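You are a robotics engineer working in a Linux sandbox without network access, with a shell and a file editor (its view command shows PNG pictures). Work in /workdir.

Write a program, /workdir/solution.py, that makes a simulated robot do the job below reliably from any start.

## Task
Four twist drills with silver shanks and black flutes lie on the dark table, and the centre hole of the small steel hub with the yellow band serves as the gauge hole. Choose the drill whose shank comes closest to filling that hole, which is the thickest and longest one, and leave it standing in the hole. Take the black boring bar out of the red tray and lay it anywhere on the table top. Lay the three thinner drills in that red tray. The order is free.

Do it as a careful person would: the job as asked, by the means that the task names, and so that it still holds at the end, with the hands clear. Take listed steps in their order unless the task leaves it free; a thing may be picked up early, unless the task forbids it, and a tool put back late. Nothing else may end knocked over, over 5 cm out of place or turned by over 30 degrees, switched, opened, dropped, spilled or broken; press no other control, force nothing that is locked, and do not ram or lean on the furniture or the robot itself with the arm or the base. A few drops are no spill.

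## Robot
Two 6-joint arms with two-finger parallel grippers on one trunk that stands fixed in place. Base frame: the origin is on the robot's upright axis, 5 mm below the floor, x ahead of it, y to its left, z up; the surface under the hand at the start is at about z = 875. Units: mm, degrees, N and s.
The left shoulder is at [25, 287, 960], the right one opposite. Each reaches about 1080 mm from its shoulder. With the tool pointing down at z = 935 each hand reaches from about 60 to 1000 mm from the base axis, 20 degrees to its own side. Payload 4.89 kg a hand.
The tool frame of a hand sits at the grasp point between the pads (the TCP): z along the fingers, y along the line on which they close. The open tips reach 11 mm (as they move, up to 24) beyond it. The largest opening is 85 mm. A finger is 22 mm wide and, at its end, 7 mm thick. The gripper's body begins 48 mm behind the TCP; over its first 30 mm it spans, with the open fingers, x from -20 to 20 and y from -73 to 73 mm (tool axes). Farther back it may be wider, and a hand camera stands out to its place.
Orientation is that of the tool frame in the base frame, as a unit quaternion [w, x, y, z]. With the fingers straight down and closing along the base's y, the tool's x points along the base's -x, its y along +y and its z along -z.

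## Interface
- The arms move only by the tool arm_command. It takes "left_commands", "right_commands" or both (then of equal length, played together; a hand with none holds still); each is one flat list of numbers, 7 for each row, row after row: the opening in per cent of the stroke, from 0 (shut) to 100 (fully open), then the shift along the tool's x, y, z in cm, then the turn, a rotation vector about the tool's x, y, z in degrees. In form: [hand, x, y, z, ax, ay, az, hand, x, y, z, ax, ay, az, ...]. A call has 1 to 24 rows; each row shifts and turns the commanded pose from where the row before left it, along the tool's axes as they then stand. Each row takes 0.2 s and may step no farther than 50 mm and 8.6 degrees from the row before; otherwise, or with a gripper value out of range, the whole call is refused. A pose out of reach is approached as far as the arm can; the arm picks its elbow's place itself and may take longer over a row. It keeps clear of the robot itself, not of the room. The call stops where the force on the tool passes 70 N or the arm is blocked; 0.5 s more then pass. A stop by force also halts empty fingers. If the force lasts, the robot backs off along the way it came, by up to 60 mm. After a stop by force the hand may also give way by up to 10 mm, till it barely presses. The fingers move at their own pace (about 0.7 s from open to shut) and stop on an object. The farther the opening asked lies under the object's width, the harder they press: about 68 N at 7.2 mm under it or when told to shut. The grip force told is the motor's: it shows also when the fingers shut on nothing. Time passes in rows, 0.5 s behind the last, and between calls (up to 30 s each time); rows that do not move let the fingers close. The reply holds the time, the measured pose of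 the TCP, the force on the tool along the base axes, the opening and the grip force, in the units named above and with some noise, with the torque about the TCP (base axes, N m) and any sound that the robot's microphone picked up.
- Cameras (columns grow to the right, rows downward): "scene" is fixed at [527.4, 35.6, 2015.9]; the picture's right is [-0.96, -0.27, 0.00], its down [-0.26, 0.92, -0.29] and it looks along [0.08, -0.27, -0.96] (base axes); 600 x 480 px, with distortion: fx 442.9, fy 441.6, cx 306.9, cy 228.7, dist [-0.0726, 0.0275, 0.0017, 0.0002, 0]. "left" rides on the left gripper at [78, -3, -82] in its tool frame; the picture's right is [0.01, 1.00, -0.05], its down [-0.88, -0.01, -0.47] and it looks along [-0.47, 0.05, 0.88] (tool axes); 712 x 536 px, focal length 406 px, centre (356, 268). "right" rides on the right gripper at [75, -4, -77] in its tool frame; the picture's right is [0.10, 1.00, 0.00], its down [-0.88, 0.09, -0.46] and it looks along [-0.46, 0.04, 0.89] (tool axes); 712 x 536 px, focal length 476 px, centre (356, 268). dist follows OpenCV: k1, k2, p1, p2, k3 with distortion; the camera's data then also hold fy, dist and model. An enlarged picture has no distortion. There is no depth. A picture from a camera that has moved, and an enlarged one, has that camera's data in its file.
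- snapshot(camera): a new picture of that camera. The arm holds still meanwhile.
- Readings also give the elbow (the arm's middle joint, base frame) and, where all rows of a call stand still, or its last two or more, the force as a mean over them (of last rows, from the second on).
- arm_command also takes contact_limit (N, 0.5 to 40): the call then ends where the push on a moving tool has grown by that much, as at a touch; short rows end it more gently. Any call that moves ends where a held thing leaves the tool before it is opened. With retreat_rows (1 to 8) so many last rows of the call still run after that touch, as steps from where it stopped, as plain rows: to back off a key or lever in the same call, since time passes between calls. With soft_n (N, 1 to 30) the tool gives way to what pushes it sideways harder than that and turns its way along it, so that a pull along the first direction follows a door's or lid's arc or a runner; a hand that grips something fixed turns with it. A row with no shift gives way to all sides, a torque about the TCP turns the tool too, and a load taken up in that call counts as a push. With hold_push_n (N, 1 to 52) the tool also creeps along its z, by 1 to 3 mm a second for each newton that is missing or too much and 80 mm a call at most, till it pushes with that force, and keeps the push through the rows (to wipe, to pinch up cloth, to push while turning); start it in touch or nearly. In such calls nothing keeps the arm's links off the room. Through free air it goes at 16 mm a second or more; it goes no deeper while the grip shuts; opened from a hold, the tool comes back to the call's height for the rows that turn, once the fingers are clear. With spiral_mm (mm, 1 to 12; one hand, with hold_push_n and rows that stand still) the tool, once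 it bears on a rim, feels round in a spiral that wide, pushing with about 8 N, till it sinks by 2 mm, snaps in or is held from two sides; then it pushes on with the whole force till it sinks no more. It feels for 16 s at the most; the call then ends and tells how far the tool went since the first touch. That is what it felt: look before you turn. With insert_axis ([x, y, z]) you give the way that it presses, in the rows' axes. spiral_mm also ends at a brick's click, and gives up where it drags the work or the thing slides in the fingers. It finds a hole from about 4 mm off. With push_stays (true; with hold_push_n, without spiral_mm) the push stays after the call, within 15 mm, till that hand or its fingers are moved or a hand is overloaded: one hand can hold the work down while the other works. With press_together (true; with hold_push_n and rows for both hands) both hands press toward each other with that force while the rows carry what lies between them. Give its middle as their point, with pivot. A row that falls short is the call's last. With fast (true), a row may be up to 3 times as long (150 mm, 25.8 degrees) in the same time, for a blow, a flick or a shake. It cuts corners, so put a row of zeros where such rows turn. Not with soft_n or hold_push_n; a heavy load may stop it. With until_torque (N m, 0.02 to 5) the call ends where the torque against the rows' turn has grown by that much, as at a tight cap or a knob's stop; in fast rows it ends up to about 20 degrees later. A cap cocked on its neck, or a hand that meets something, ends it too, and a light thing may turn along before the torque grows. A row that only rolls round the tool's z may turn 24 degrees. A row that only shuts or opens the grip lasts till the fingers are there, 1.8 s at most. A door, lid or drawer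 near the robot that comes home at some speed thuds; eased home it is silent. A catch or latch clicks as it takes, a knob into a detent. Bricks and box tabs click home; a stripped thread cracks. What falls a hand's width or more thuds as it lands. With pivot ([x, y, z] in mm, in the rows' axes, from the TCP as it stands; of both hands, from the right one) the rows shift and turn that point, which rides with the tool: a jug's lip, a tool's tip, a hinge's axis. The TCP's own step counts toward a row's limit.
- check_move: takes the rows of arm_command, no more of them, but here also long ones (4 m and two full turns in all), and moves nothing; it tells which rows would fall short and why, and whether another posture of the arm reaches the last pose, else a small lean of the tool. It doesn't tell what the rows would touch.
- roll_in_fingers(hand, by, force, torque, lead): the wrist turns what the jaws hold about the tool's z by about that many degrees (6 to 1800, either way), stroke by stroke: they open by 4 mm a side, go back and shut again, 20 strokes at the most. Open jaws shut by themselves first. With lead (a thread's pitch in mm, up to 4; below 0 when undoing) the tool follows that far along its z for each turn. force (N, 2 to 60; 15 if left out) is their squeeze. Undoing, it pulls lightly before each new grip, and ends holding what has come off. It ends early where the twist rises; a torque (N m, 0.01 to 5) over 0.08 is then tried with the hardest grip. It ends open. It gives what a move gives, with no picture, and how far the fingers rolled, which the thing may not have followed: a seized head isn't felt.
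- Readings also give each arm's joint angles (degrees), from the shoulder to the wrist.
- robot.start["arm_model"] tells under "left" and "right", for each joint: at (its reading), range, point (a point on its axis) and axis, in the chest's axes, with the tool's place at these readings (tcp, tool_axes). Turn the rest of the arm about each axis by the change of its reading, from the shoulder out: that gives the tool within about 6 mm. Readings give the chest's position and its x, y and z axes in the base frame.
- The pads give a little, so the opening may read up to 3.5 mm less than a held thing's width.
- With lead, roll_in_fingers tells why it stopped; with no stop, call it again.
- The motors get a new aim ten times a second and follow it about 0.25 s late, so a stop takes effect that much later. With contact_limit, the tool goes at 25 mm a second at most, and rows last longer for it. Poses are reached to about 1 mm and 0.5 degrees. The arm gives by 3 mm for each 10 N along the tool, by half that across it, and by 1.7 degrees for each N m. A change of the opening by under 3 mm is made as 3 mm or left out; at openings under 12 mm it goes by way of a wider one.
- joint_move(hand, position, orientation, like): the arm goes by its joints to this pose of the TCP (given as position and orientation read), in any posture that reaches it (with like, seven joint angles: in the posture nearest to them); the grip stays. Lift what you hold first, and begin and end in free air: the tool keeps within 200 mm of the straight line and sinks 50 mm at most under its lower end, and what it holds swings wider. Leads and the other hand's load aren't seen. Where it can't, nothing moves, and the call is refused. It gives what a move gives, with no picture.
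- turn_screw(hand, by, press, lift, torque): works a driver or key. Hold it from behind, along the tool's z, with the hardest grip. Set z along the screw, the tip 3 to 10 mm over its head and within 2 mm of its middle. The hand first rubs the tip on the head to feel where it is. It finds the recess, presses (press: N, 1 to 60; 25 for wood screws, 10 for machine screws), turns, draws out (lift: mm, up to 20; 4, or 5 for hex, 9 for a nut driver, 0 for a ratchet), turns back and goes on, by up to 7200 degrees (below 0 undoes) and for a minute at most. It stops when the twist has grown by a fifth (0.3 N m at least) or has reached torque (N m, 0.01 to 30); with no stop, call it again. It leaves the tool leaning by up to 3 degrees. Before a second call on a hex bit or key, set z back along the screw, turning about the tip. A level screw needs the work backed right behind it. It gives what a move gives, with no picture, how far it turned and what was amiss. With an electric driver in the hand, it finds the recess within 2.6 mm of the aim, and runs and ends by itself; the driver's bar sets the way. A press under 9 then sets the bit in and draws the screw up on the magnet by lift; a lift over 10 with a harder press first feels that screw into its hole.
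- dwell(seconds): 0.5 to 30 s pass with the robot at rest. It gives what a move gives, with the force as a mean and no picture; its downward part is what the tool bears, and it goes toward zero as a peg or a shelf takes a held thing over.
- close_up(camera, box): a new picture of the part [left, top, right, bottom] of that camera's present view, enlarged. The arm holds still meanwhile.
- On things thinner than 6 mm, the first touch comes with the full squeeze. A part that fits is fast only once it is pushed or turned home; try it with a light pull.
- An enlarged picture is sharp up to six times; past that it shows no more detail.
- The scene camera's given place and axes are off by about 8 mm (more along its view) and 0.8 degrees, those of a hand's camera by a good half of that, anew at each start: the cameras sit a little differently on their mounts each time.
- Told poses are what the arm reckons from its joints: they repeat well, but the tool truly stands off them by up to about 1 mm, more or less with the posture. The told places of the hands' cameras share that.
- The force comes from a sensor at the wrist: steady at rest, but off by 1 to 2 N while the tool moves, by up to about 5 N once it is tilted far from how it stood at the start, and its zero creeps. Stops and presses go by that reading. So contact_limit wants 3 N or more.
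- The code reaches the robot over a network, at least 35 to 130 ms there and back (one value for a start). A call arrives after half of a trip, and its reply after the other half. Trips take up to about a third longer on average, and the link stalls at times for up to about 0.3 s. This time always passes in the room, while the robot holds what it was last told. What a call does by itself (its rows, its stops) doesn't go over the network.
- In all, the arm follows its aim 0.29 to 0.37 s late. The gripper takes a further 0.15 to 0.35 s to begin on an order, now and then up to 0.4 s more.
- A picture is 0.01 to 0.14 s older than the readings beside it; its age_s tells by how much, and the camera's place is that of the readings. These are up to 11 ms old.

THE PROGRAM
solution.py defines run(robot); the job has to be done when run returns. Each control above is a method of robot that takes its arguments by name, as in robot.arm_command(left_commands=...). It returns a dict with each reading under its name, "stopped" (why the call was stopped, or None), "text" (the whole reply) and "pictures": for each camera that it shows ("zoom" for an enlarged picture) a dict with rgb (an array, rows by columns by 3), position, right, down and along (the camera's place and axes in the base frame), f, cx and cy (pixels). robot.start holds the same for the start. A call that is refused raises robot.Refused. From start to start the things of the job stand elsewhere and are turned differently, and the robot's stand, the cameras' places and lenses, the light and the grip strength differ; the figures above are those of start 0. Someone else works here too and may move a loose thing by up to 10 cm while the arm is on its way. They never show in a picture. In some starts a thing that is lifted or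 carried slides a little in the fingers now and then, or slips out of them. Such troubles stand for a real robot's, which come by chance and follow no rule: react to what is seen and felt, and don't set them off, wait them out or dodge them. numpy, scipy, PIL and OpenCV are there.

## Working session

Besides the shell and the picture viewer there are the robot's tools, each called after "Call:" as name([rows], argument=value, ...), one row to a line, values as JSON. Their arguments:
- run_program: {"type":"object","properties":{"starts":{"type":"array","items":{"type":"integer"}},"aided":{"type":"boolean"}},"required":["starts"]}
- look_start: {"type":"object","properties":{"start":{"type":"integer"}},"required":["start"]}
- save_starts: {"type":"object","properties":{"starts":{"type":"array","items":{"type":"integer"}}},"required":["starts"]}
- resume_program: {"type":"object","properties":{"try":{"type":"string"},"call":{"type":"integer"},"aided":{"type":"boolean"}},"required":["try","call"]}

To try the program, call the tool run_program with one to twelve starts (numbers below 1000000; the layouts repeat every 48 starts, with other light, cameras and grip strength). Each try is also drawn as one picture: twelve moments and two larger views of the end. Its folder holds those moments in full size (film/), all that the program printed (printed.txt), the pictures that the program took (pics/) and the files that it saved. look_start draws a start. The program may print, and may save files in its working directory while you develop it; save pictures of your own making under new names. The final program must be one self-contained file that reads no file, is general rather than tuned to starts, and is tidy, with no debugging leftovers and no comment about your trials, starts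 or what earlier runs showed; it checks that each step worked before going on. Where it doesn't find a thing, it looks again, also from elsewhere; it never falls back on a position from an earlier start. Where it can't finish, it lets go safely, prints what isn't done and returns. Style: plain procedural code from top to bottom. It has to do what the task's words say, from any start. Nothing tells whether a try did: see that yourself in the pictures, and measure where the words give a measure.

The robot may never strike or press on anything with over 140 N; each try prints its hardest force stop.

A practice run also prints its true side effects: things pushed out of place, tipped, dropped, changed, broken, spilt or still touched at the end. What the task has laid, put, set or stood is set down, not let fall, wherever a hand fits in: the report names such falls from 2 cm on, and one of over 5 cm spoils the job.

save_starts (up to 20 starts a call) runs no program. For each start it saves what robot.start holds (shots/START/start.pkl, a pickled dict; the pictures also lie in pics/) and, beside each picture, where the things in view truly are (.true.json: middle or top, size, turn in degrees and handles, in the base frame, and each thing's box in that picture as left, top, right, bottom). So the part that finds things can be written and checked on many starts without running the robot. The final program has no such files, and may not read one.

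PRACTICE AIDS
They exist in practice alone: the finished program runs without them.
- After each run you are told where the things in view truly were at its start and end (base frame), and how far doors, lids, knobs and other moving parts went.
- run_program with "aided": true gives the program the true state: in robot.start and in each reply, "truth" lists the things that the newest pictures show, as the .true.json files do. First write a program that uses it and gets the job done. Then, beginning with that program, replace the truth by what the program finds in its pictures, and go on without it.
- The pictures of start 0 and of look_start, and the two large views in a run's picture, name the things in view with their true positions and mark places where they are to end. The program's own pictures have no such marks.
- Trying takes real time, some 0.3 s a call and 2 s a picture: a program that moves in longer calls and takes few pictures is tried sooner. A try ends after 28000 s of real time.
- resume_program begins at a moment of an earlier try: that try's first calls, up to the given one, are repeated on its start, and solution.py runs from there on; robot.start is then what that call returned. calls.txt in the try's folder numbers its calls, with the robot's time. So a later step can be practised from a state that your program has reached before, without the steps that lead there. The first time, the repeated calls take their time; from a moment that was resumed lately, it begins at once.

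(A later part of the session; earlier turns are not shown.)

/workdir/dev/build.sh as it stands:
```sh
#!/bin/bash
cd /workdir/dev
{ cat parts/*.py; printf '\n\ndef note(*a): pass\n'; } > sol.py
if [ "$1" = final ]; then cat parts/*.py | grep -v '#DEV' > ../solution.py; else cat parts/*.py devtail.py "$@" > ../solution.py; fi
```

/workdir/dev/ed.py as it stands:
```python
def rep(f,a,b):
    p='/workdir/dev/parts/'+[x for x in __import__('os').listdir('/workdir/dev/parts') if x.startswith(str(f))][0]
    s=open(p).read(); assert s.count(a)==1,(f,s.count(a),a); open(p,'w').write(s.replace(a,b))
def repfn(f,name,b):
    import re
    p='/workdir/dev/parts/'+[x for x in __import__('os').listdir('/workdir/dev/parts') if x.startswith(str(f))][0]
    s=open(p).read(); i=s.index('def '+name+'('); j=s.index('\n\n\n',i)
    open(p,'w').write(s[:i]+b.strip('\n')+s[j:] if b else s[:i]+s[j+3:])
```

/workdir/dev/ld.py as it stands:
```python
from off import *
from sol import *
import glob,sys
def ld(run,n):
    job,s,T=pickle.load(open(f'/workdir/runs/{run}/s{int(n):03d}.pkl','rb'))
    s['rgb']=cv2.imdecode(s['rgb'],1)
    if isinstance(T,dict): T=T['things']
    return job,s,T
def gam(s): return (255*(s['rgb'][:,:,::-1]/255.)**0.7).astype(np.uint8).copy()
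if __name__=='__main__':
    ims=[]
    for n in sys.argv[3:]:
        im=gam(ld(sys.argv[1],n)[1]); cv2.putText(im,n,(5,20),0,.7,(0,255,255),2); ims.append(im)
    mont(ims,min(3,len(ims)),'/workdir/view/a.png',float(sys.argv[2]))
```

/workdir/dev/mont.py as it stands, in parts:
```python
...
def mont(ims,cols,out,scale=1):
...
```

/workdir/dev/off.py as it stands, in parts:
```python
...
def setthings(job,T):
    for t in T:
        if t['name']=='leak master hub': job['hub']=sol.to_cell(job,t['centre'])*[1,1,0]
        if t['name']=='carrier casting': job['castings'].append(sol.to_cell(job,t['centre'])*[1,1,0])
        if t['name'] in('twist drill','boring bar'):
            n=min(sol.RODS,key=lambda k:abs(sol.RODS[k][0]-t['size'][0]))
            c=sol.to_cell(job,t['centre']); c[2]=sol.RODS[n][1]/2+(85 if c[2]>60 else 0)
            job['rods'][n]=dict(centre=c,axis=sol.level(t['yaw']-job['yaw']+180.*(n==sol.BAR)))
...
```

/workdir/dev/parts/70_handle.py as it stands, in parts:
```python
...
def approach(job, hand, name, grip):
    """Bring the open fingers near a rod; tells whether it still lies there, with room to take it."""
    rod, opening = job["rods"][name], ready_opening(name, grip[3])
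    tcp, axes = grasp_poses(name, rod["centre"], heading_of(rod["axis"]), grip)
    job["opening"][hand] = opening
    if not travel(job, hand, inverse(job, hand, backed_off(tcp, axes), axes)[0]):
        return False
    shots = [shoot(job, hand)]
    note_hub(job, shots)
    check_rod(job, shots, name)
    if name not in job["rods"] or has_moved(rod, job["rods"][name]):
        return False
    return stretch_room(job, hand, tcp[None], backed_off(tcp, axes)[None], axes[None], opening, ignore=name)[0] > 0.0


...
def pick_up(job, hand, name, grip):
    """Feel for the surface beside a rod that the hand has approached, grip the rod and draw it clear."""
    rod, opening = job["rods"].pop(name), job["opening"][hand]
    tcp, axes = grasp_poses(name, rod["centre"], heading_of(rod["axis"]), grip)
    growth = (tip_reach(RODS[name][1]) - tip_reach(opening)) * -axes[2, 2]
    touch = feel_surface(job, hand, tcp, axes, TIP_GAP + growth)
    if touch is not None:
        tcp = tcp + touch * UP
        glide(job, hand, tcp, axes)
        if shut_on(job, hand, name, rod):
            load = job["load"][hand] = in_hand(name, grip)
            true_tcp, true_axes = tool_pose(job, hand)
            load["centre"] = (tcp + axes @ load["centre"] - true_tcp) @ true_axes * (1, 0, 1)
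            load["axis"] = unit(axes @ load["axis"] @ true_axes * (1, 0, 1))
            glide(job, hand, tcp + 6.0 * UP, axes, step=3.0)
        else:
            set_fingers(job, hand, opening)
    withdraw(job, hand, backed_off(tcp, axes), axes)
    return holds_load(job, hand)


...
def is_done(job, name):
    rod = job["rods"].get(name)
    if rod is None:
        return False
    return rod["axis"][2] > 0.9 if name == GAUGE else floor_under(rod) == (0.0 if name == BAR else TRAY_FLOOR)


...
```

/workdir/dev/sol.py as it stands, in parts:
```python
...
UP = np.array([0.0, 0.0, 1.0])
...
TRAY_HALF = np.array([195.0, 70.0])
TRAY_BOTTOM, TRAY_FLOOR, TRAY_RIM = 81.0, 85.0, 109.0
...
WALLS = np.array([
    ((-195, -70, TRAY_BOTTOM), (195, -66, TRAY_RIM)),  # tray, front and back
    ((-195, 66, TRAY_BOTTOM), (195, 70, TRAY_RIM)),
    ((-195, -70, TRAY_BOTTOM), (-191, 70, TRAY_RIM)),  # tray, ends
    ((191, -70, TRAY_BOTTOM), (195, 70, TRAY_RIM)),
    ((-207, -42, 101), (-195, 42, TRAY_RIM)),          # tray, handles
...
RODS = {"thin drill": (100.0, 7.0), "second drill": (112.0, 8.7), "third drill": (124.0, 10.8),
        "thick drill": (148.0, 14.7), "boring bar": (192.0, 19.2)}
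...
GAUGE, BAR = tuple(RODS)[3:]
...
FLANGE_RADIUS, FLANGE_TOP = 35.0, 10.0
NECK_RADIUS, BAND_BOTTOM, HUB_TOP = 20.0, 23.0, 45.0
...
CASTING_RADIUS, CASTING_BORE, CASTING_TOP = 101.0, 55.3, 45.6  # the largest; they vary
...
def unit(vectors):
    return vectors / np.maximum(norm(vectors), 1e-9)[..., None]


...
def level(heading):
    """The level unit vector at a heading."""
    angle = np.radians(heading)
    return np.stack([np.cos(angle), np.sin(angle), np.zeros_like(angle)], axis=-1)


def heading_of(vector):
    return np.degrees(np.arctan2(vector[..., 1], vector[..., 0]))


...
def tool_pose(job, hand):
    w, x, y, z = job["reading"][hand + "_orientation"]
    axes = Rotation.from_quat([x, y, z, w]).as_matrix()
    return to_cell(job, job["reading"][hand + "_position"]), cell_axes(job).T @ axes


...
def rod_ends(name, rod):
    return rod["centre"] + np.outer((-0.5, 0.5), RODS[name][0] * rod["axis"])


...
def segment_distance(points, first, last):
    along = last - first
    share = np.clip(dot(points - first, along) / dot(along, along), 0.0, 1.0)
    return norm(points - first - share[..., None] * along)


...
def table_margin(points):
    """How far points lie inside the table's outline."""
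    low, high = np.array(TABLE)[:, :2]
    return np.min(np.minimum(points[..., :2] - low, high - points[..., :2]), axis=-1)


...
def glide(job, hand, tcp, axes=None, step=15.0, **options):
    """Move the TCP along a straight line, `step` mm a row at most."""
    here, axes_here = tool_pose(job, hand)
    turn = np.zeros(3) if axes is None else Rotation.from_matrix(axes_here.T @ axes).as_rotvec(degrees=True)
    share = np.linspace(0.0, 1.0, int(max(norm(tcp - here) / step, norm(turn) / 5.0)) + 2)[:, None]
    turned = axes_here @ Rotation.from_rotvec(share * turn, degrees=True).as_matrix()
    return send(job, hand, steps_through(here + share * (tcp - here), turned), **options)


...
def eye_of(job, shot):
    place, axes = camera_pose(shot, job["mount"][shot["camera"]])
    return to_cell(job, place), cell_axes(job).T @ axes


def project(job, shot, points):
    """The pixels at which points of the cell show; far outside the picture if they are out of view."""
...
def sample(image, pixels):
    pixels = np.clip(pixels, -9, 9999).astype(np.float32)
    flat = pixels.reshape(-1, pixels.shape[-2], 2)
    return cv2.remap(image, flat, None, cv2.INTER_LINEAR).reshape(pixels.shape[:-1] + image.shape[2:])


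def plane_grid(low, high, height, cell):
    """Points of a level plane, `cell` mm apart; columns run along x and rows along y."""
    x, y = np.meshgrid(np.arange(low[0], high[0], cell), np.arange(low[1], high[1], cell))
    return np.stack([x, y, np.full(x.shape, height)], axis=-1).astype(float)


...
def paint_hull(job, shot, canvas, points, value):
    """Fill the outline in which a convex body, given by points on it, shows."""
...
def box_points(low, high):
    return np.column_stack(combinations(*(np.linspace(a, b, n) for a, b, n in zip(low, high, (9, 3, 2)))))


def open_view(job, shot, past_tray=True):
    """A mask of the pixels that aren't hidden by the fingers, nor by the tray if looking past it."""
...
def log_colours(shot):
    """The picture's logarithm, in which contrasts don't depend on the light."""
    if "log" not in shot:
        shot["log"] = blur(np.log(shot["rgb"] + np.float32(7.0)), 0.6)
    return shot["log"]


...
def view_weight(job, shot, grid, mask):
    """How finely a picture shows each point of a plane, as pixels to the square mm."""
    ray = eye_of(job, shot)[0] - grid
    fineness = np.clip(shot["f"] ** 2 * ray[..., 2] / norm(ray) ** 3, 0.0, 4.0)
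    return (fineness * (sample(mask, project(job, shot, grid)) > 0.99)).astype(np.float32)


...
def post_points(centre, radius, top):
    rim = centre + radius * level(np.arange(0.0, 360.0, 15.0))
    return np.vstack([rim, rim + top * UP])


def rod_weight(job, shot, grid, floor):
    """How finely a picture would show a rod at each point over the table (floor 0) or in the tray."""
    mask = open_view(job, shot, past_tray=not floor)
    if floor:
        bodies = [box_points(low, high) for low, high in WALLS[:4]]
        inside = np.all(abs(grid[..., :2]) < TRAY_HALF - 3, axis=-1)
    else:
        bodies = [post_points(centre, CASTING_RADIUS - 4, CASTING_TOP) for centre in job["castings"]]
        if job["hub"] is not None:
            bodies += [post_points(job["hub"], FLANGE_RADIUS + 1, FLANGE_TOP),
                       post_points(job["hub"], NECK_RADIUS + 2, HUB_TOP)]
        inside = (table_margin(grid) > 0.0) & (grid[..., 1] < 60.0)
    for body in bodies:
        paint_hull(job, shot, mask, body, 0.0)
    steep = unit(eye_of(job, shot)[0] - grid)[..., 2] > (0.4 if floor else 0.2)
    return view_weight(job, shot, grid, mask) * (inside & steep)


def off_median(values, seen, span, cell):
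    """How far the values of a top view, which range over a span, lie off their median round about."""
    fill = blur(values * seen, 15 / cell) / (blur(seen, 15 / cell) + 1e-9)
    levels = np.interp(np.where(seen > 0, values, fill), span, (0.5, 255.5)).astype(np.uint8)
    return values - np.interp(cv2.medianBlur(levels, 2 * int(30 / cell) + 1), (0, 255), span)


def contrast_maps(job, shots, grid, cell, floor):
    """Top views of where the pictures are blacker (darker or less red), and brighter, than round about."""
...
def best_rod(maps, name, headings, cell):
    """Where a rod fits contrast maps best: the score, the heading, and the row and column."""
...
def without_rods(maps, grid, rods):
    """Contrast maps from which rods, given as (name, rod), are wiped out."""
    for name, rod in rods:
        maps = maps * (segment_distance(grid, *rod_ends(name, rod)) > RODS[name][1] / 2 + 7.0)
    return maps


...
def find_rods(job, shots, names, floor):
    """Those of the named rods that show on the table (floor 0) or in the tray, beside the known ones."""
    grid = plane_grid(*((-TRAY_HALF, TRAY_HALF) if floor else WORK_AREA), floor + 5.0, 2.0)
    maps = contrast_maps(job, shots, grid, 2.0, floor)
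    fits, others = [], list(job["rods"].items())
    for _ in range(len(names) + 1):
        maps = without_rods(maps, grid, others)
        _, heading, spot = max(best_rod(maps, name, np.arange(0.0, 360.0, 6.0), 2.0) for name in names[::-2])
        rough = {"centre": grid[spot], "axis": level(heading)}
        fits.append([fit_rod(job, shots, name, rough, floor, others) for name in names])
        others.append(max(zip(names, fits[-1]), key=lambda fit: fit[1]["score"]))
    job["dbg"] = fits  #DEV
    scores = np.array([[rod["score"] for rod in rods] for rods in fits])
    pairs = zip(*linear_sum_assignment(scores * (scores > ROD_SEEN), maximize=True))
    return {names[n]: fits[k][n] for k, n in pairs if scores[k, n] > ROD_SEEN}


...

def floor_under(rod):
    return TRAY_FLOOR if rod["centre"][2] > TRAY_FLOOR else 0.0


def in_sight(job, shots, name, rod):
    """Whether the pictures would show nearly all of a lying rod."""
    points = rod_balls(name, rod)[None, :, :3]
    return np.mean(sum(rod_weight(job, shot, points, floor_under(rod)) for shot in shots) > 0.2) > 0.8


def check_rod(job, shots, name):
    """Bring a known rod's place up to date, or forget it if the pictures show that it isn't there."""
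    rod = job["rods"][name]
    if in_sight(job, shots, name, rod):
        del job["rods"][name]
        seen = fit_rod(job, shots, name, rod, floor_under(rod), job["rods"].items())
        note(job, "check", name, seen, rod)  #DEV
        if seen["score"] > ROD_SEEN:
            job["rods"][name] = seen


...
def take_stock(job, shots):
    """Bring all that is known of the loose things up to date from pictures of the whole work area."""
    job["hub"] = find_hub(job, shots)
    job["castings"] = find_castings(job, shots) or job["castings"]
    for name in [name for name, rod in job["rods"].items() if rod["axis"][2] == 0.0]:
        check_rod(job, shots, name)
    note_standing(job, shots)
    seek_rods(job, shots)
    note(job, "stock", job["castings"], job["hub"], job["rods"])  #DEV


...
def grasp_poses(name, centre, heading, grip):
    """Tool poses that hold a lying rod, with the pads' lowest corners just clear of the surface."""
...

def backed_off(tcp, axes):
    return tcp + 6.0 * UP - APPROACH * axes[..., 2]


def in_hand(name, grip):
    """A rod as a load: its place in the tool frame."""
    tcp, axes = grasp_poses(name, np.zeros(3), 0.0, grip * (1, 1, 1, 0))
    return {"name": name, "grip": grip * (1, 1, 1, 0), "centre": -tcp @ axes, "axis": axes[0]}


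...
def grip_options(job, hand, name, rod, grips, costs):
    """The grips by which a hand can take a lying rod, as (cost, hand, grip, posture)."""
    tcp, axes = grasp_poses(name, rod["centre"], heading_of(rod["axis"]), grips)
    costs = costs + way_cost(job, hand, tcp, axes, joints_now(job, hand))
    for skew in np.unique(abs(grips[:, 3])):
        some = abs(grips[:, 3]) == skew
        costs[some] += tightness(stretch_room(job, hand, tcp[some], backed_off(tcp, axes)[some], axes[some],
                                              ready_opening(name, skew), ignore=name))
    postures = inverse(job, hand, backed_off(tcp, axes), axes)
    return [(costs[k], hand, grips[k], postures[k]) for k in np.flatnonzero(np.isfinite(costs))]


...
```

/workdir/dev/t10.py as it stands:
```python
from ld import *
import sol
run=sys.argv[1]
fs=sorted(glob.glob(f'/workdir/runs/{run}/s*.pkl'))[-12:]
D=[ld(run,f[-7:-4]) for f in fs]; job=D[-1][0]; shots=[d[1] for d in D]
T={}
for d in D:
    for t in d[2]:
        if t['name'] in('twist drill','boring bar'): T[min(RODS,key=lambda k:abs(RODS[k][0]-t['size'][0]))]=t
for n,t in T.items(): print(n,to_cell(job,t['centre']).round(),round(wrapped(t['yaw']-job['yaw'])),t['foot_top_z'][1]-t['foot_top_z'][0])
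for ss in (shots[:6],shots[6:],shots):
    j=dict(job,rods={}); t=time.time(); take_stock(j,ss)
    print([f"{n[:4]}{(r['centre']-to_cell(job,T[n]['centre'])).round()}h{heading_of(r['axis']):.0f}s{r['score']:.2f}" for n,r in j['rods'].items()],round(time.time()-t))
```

```bash
cd /workdir/dev && python3 -c "
from ld import *
for n in (4,18,78): print([t['name'] for t in ld('015_start7',n)[2]])"; sed -i "s/(r\['centre'\]-to_cell(job,T\[n\]\['centre'\]))/r['centre']/" t10.py; python3 t10.py 015_start7
```

```text
['boring bar', 'bay 7 table', 'twist drill', 'red tool tray', 'twist drill', 'twist drill', 'twist drill', 'hub bore', 'red tool tray', 'job card', 'leak master hub']
['boring bar', 'bay 7 table', 'twist drill', 'red tool tray', 'twist drill', 'twist drill', 'twist drill', 'hub bore', 'red tool tray', 'leak master hub', 'carrier casting']
[]
['bori[58. -1. 95.]h31s0.58', 'seco[ 210. -200.    4.]h6s0.88', 'thic[ 284. -314.    7.]h77s0.84', 'thin[-147.   -5.   88.]h-67s0.52'] 9
['bori[63. -1. 95.]h35s0.50', 'seco[ 211. -201.    4.]h7s0.88', 'thic[ 284. -314.    7.]h78s0.77', 'thin[-42. -40.  88.]h126s0.47'] 9
['bori[59. -3. 95.]h35s0.62', 'seco[ 210. -201.    4.]h6s0.87', 'thic[ 284. -314.    7.]h77s0.81', 'thin[-145.   -9.   88.]h-66s0.46'] 11
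```

```bash
cd /workdir/dev && cat > e6.py <<'EOF'
from ed import *
repfn(50,'rod_weight','''
def rod_weight(job, shot, grid, floor):
    """How finely a picture would show a rod at each point over the table (floor 0) or the tray."""
    mask = open_view(job, shot, past_tray=not floor)
    raised = view_weight(job, shot, grid, mask)
    if floor:
        bodies = [box_points(low, high) for low, high in WALLS[:4]]
        inside = np.all(abs(grid[..., :2]) < TRAY_HALF - 3, axis=-1)
    else:
        bodies = [post_points(centre, CASTING_RADIUS - 4, CASTING_TOP) for centre in job["castings"]]
        if job["hub"] is not None:
            bodies += [post_points(job["hub"], FLANGE_RADIUS + 1, FLANGE_TOP),
                       post_points(job["hub"], NECK_RADIUS + 2, HUB_TOP)]
        inside = (table_margin(grid) > 0.0) & (grid[..., 1] < 60.0)
    for body in bodies:
        paint_hull(job, shot, mask, body, 0.0)
    steep = unit(eye_of(job, shot)[0] - grid)[..., 2] > (0.4 if floor else 0.2)
    return steep * np.where(grid[..., 2] > floor + 11.0, raised, inside * view_weight(job, shot, grid, mask))
''')
repfn(50,'fit_rod','''
def fit_rod(job, shots, name, rod, others):
    """The rod that fits best near a rough one, at the same slope, with its score."""
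    length, thickness = RODS[name]
    floor, plane = floor_under(rod), np.array([rod["axis"], level(heading_of(rod["axis"]) + 90.0)])
    middle = np.append(rod["centre"][:2], floor + (thickness + length * abs(rod["axis"][2])) / 2)
    grid = middle + plane_grid((-length / 2 - 32, -36), (length / 2 + 32, 36), 0.0, 1.0)[..., :2] @ plane
    maps = without_rods(contrast_maps(job, shots, grid, 1.0, floor), grid, others)
    score, turn, spot = best_rod(maps, name, np.arange(-10.0, 11.0), 1.0)
    return {"centre": grid[spot], "axis": level(turn)[:2] @ plane, "score": score * (thickness / 10) ** 0.12}


def fit_each(job, shots, names, rough, others):
    """A fit of each named rod near a rough one; where none fits well lying flat, it may lean on something."""
    flat = [fit_rod(job, shots, name, rough, others) for name in names]
    name, best = max(zip(names, flat), key=lambda fit: fit[1]["score"])
    if 0.24 < best["score"] < 0.72:
        leaning = max((fit_rod(job, shots, name, dict(best, axis=unit(best["axis"] + slope * UP)), others)
                       for slope in (-0.4, -0.27, -0.14, 0.14, 0.27, 0.4)), key=lambda rod: rod["score"])
        if leaning["score"] > best["score"] + 0.06:
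            return [fit_rod(job, shots, name, leaning, others) for name in names]
    return flat
''')
rep(50,"fits.append([fit_rod(job, shots, name, rough, floor, others) for name in names])","fits.append(fit_each(job, shots, names, rough, others))")
repfn(55,'floor_under','')
rep(50,'def rod_weight(','''def floor_under(rod):
    return TRAY_FLOOR if rod["centre"][2] > TRAY_FLOOR else 0.0


def rod_weight(''')
rep(55,"fit_rod(job, shots, name, rod, floor_under(rod), job","fit_rod(job, shots, name, rod, job")
rep(55,'rod["axis"][2] == 0.0]','rod["axis"][2] < 0.9]')
rep(60,'''def backed_off(''','''def picking_poses(name, rod, grip):
    """Tool poses that take a rod; the pads go down to the surface even if it leans on something."""
    centre = np.append(rod["centre"][:2], floor_under(rod) + RODS[name][1] / 2)
    return grasp_poses(name, centre, heading_of(rod["axis"]), grip)


def backed_off(''')
rep(60,'grasp_poses(name, rod["centre"], heading_of(rod["axis"]), grips)','picking_poses(name, rod, grips)')
p='/workdir/dev/parts/70_handle.py'; s=open(p).read().replace('grasp_poses(name, rod["centre"], heading_of(rod["axis"]), grip)','picking_poses(name, rod, grip)'); open(p,'w').write(s)
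rep(70,'''            load = job["load"][hand] = in_hand(name, grip)
            true_tcp, true_axes = tool_pose(job, hand)
            load["centre"] = (tcp + axes @ load["centre"] - true_tcp) @ true_axes * (1, 0, 1)
            load["axis"] = unit(axes @ load["axis"] @ true_axes * (1, 0, 1))
''','''            here, axes_here = tool_pose(job, hand)
            job["load"][hand] = dict(in_hand(name, grip), axis=unit(rod["axis"] @ axes_here * (1, 0, 1)),
                                     centre=(rod["centre"] + touch * UP - here) @ axes_here * (1, 0, 1))
''')
EOF
python3 e6.py; ./build.sh; sed -i "s/s{r\['score'\]:.2f}/p{r['axis'][2]:.2f}s{r['score']:.2f}/" t10.py; python3 t10.py 015_start7
```

```text
['bori[ 53. -15. 108.]h39p-0.14s0.64', 'seco[ 210. -200.    4.]h6p0.00s0.88', 'thic[ 284. -314.    7.]h77p0.00s0.84', 'thir[ 23. -22.  90.]h36p0.00s0.58', 'thin[-147.   -5.   88.]h-67p0.00s0.52'] 12
['bori[63. -1. 95.]h35p0.00s0.50', 'seco[ 211. -201.    4.]h7p0.00s0.88', 'thic[ 284. -314.    7.]h78p0.00s0.77', 'thin[-141.  -16.  107.]h-67p-0.37s0.57'] 12
['bori[59. -3. 95.]h35p0.00s0.62', 'seco[ 210. -201.    4.]h6p0.00s0.87', 'thic[ 284. -314.    7.]h77p0.00s0.81', 'thin[-143.  -14.  101.]h-66p-0.26s0.54'] 16
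```

```bash
cd /workdir/dev && cat > t11.py <<'EOF'
from ld import *
run='015_start7'
fs=sorted(glob.glob(f'/workdir/runs/{run}/s*.pkl'))[-12:]
D=[ld(run,f[-7:-4]) for f in fs]; job=D[-1][0]; shots=[d[1] for d in D]
print([len(d[2]) for d in D])
grid=plane_grid((-200,-100),(200,80),97.,1.); rows=[]
for s in shots:
    w=rod_weight(job,s,grid,85.)
    if w.mean()>0.45:
        m=contrast_maps(job,[s],grid,1.,85.)
        im=sample(gam(s),project(job,s,grid)); c=(np.dstack([m[1],m[0]*0+w/8,m[0]])*255).astype(np.uint8)
        rows.append(np.hstack([im,c]))
mont(rows,2,'/workdir/view/a.png',1.)
EOF
python3 t11.py
```

```text
[0, 0, 0, 0, 0, 0, 0, 0, 0, 0, 0, 0]
```

View /workdir/view/a.png

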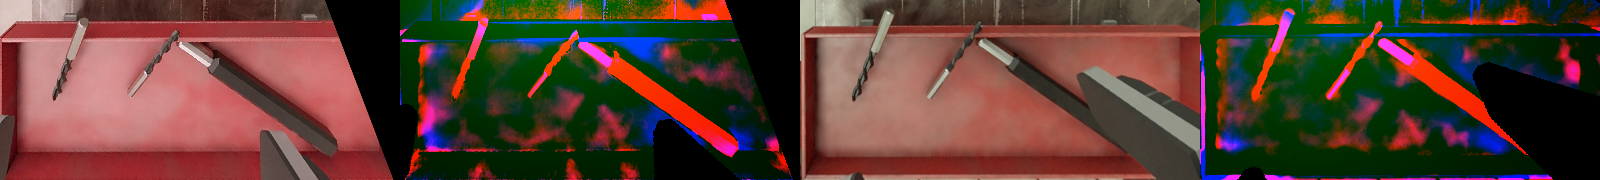

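```bash
cd /workdir/dev && cat > t12.py <<'EOF'
from ld import *
R=[];F=[];C=[]
for run in sorted(glob.glob('/workdir/runs/01[134]_*')):
    run=run.split('/')[-1]; k=0
    for f in sorted(glob.glob(f'/workdir/runs/{run}/s*.pkl'))[12:]:
        job,s,T=ld(run,f[-7:-4])
        if any(job['load'].values()): continue
        ref=dict(job,castings=[],rods={},hub=None); setthings(ref,[t for t in T if 'centre' in t])
        rods={n:r for n,r in ref['rods'].items() if r['centre'][2]>85 and n!=GAUGE and in_sight(job,[s],n,r)}
        if not rods: continue
        C.append((run,f[-7:-4],rods,ref['rods']))
        grid=plane_grid((-200,-80),(200,80),90.,1.); seen=(rod_weight(job,s,grid,85.)>0).astype(np.float32)
        red, green, _ = cv2.split(sample(log_colours(s), project(job, s, grid)))
        li, re = off_median(green, seen, (1.9, 5.6), 1.), off_median(red - green, seen, (-0.4, 1.6), 1.)
        free=seen>0
        for n,r in ref['rods'].items(): free&=segment_distance(grid,*rod_ends(n,r))>15
        for n,r in rods.items():
            if n==BAR: continue
            a,b=rod_ends(n,r); v=[]
            for u,w in ((.05,.33),(.45,.95)):
                m=(segment_distance(grid,a+u*(b-a),a+w*(b-a))<3)&(seen>0); v+=[np.median(li[m]),np.median(re[m])]
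            R.append(v+[li[free].std(),re[free].std(),(li+re)[free].std(),np.median((red-green)[free]),np.median(green[free])])
pickle.dump(C,open('tray_cases.pkl','wb'))
R=np.array(R); R=R[~np.isnan(R).any(axis=1)]; print(len(R),len(C))
R=np.column_stack([R,R[:,0]+R[:,1],R[:,2]+R[:,3],R[:,0]-R[:,2]])
print('s_li s_re b_li b_re sd_li sd_re sd_R redness green s_R b_R s-b'); print(np.percentile(R,[2,10,50,90,98],axis=0))
EOF
python3 t12.py 2>/dev/null
```

```text
144 107
s_li s_re b_li b_re sd_li sd_re sd_R redness green s_R b_R s-b
[[ 0.05 -0.87 -1.52 -0.77  0.07  0.05  0.04  0.39  4.03 -0.36 -1.62  0.68]
 [ 0.23 -0.78 -1.23 -0.61  0.08  0.05  0.05  0.52  4.16 -0.24 -1.53  0.92]
 [ 0.67 -0.59 -0.86 -0.38  0.11  0.07  0.07  0.71  4.45  0.05 -1.28  1.47]
 [ 0.95 -0.35 -0.39 -0.19  0.15  0.1   0.13  0.91  4.73  0.36 -0.75  1.99]
 [ 1.21 -0.24 -0.18 -0.05  0.18  0.12  0.17  1.02  5.    0.51 -0.56  2.21]]
```

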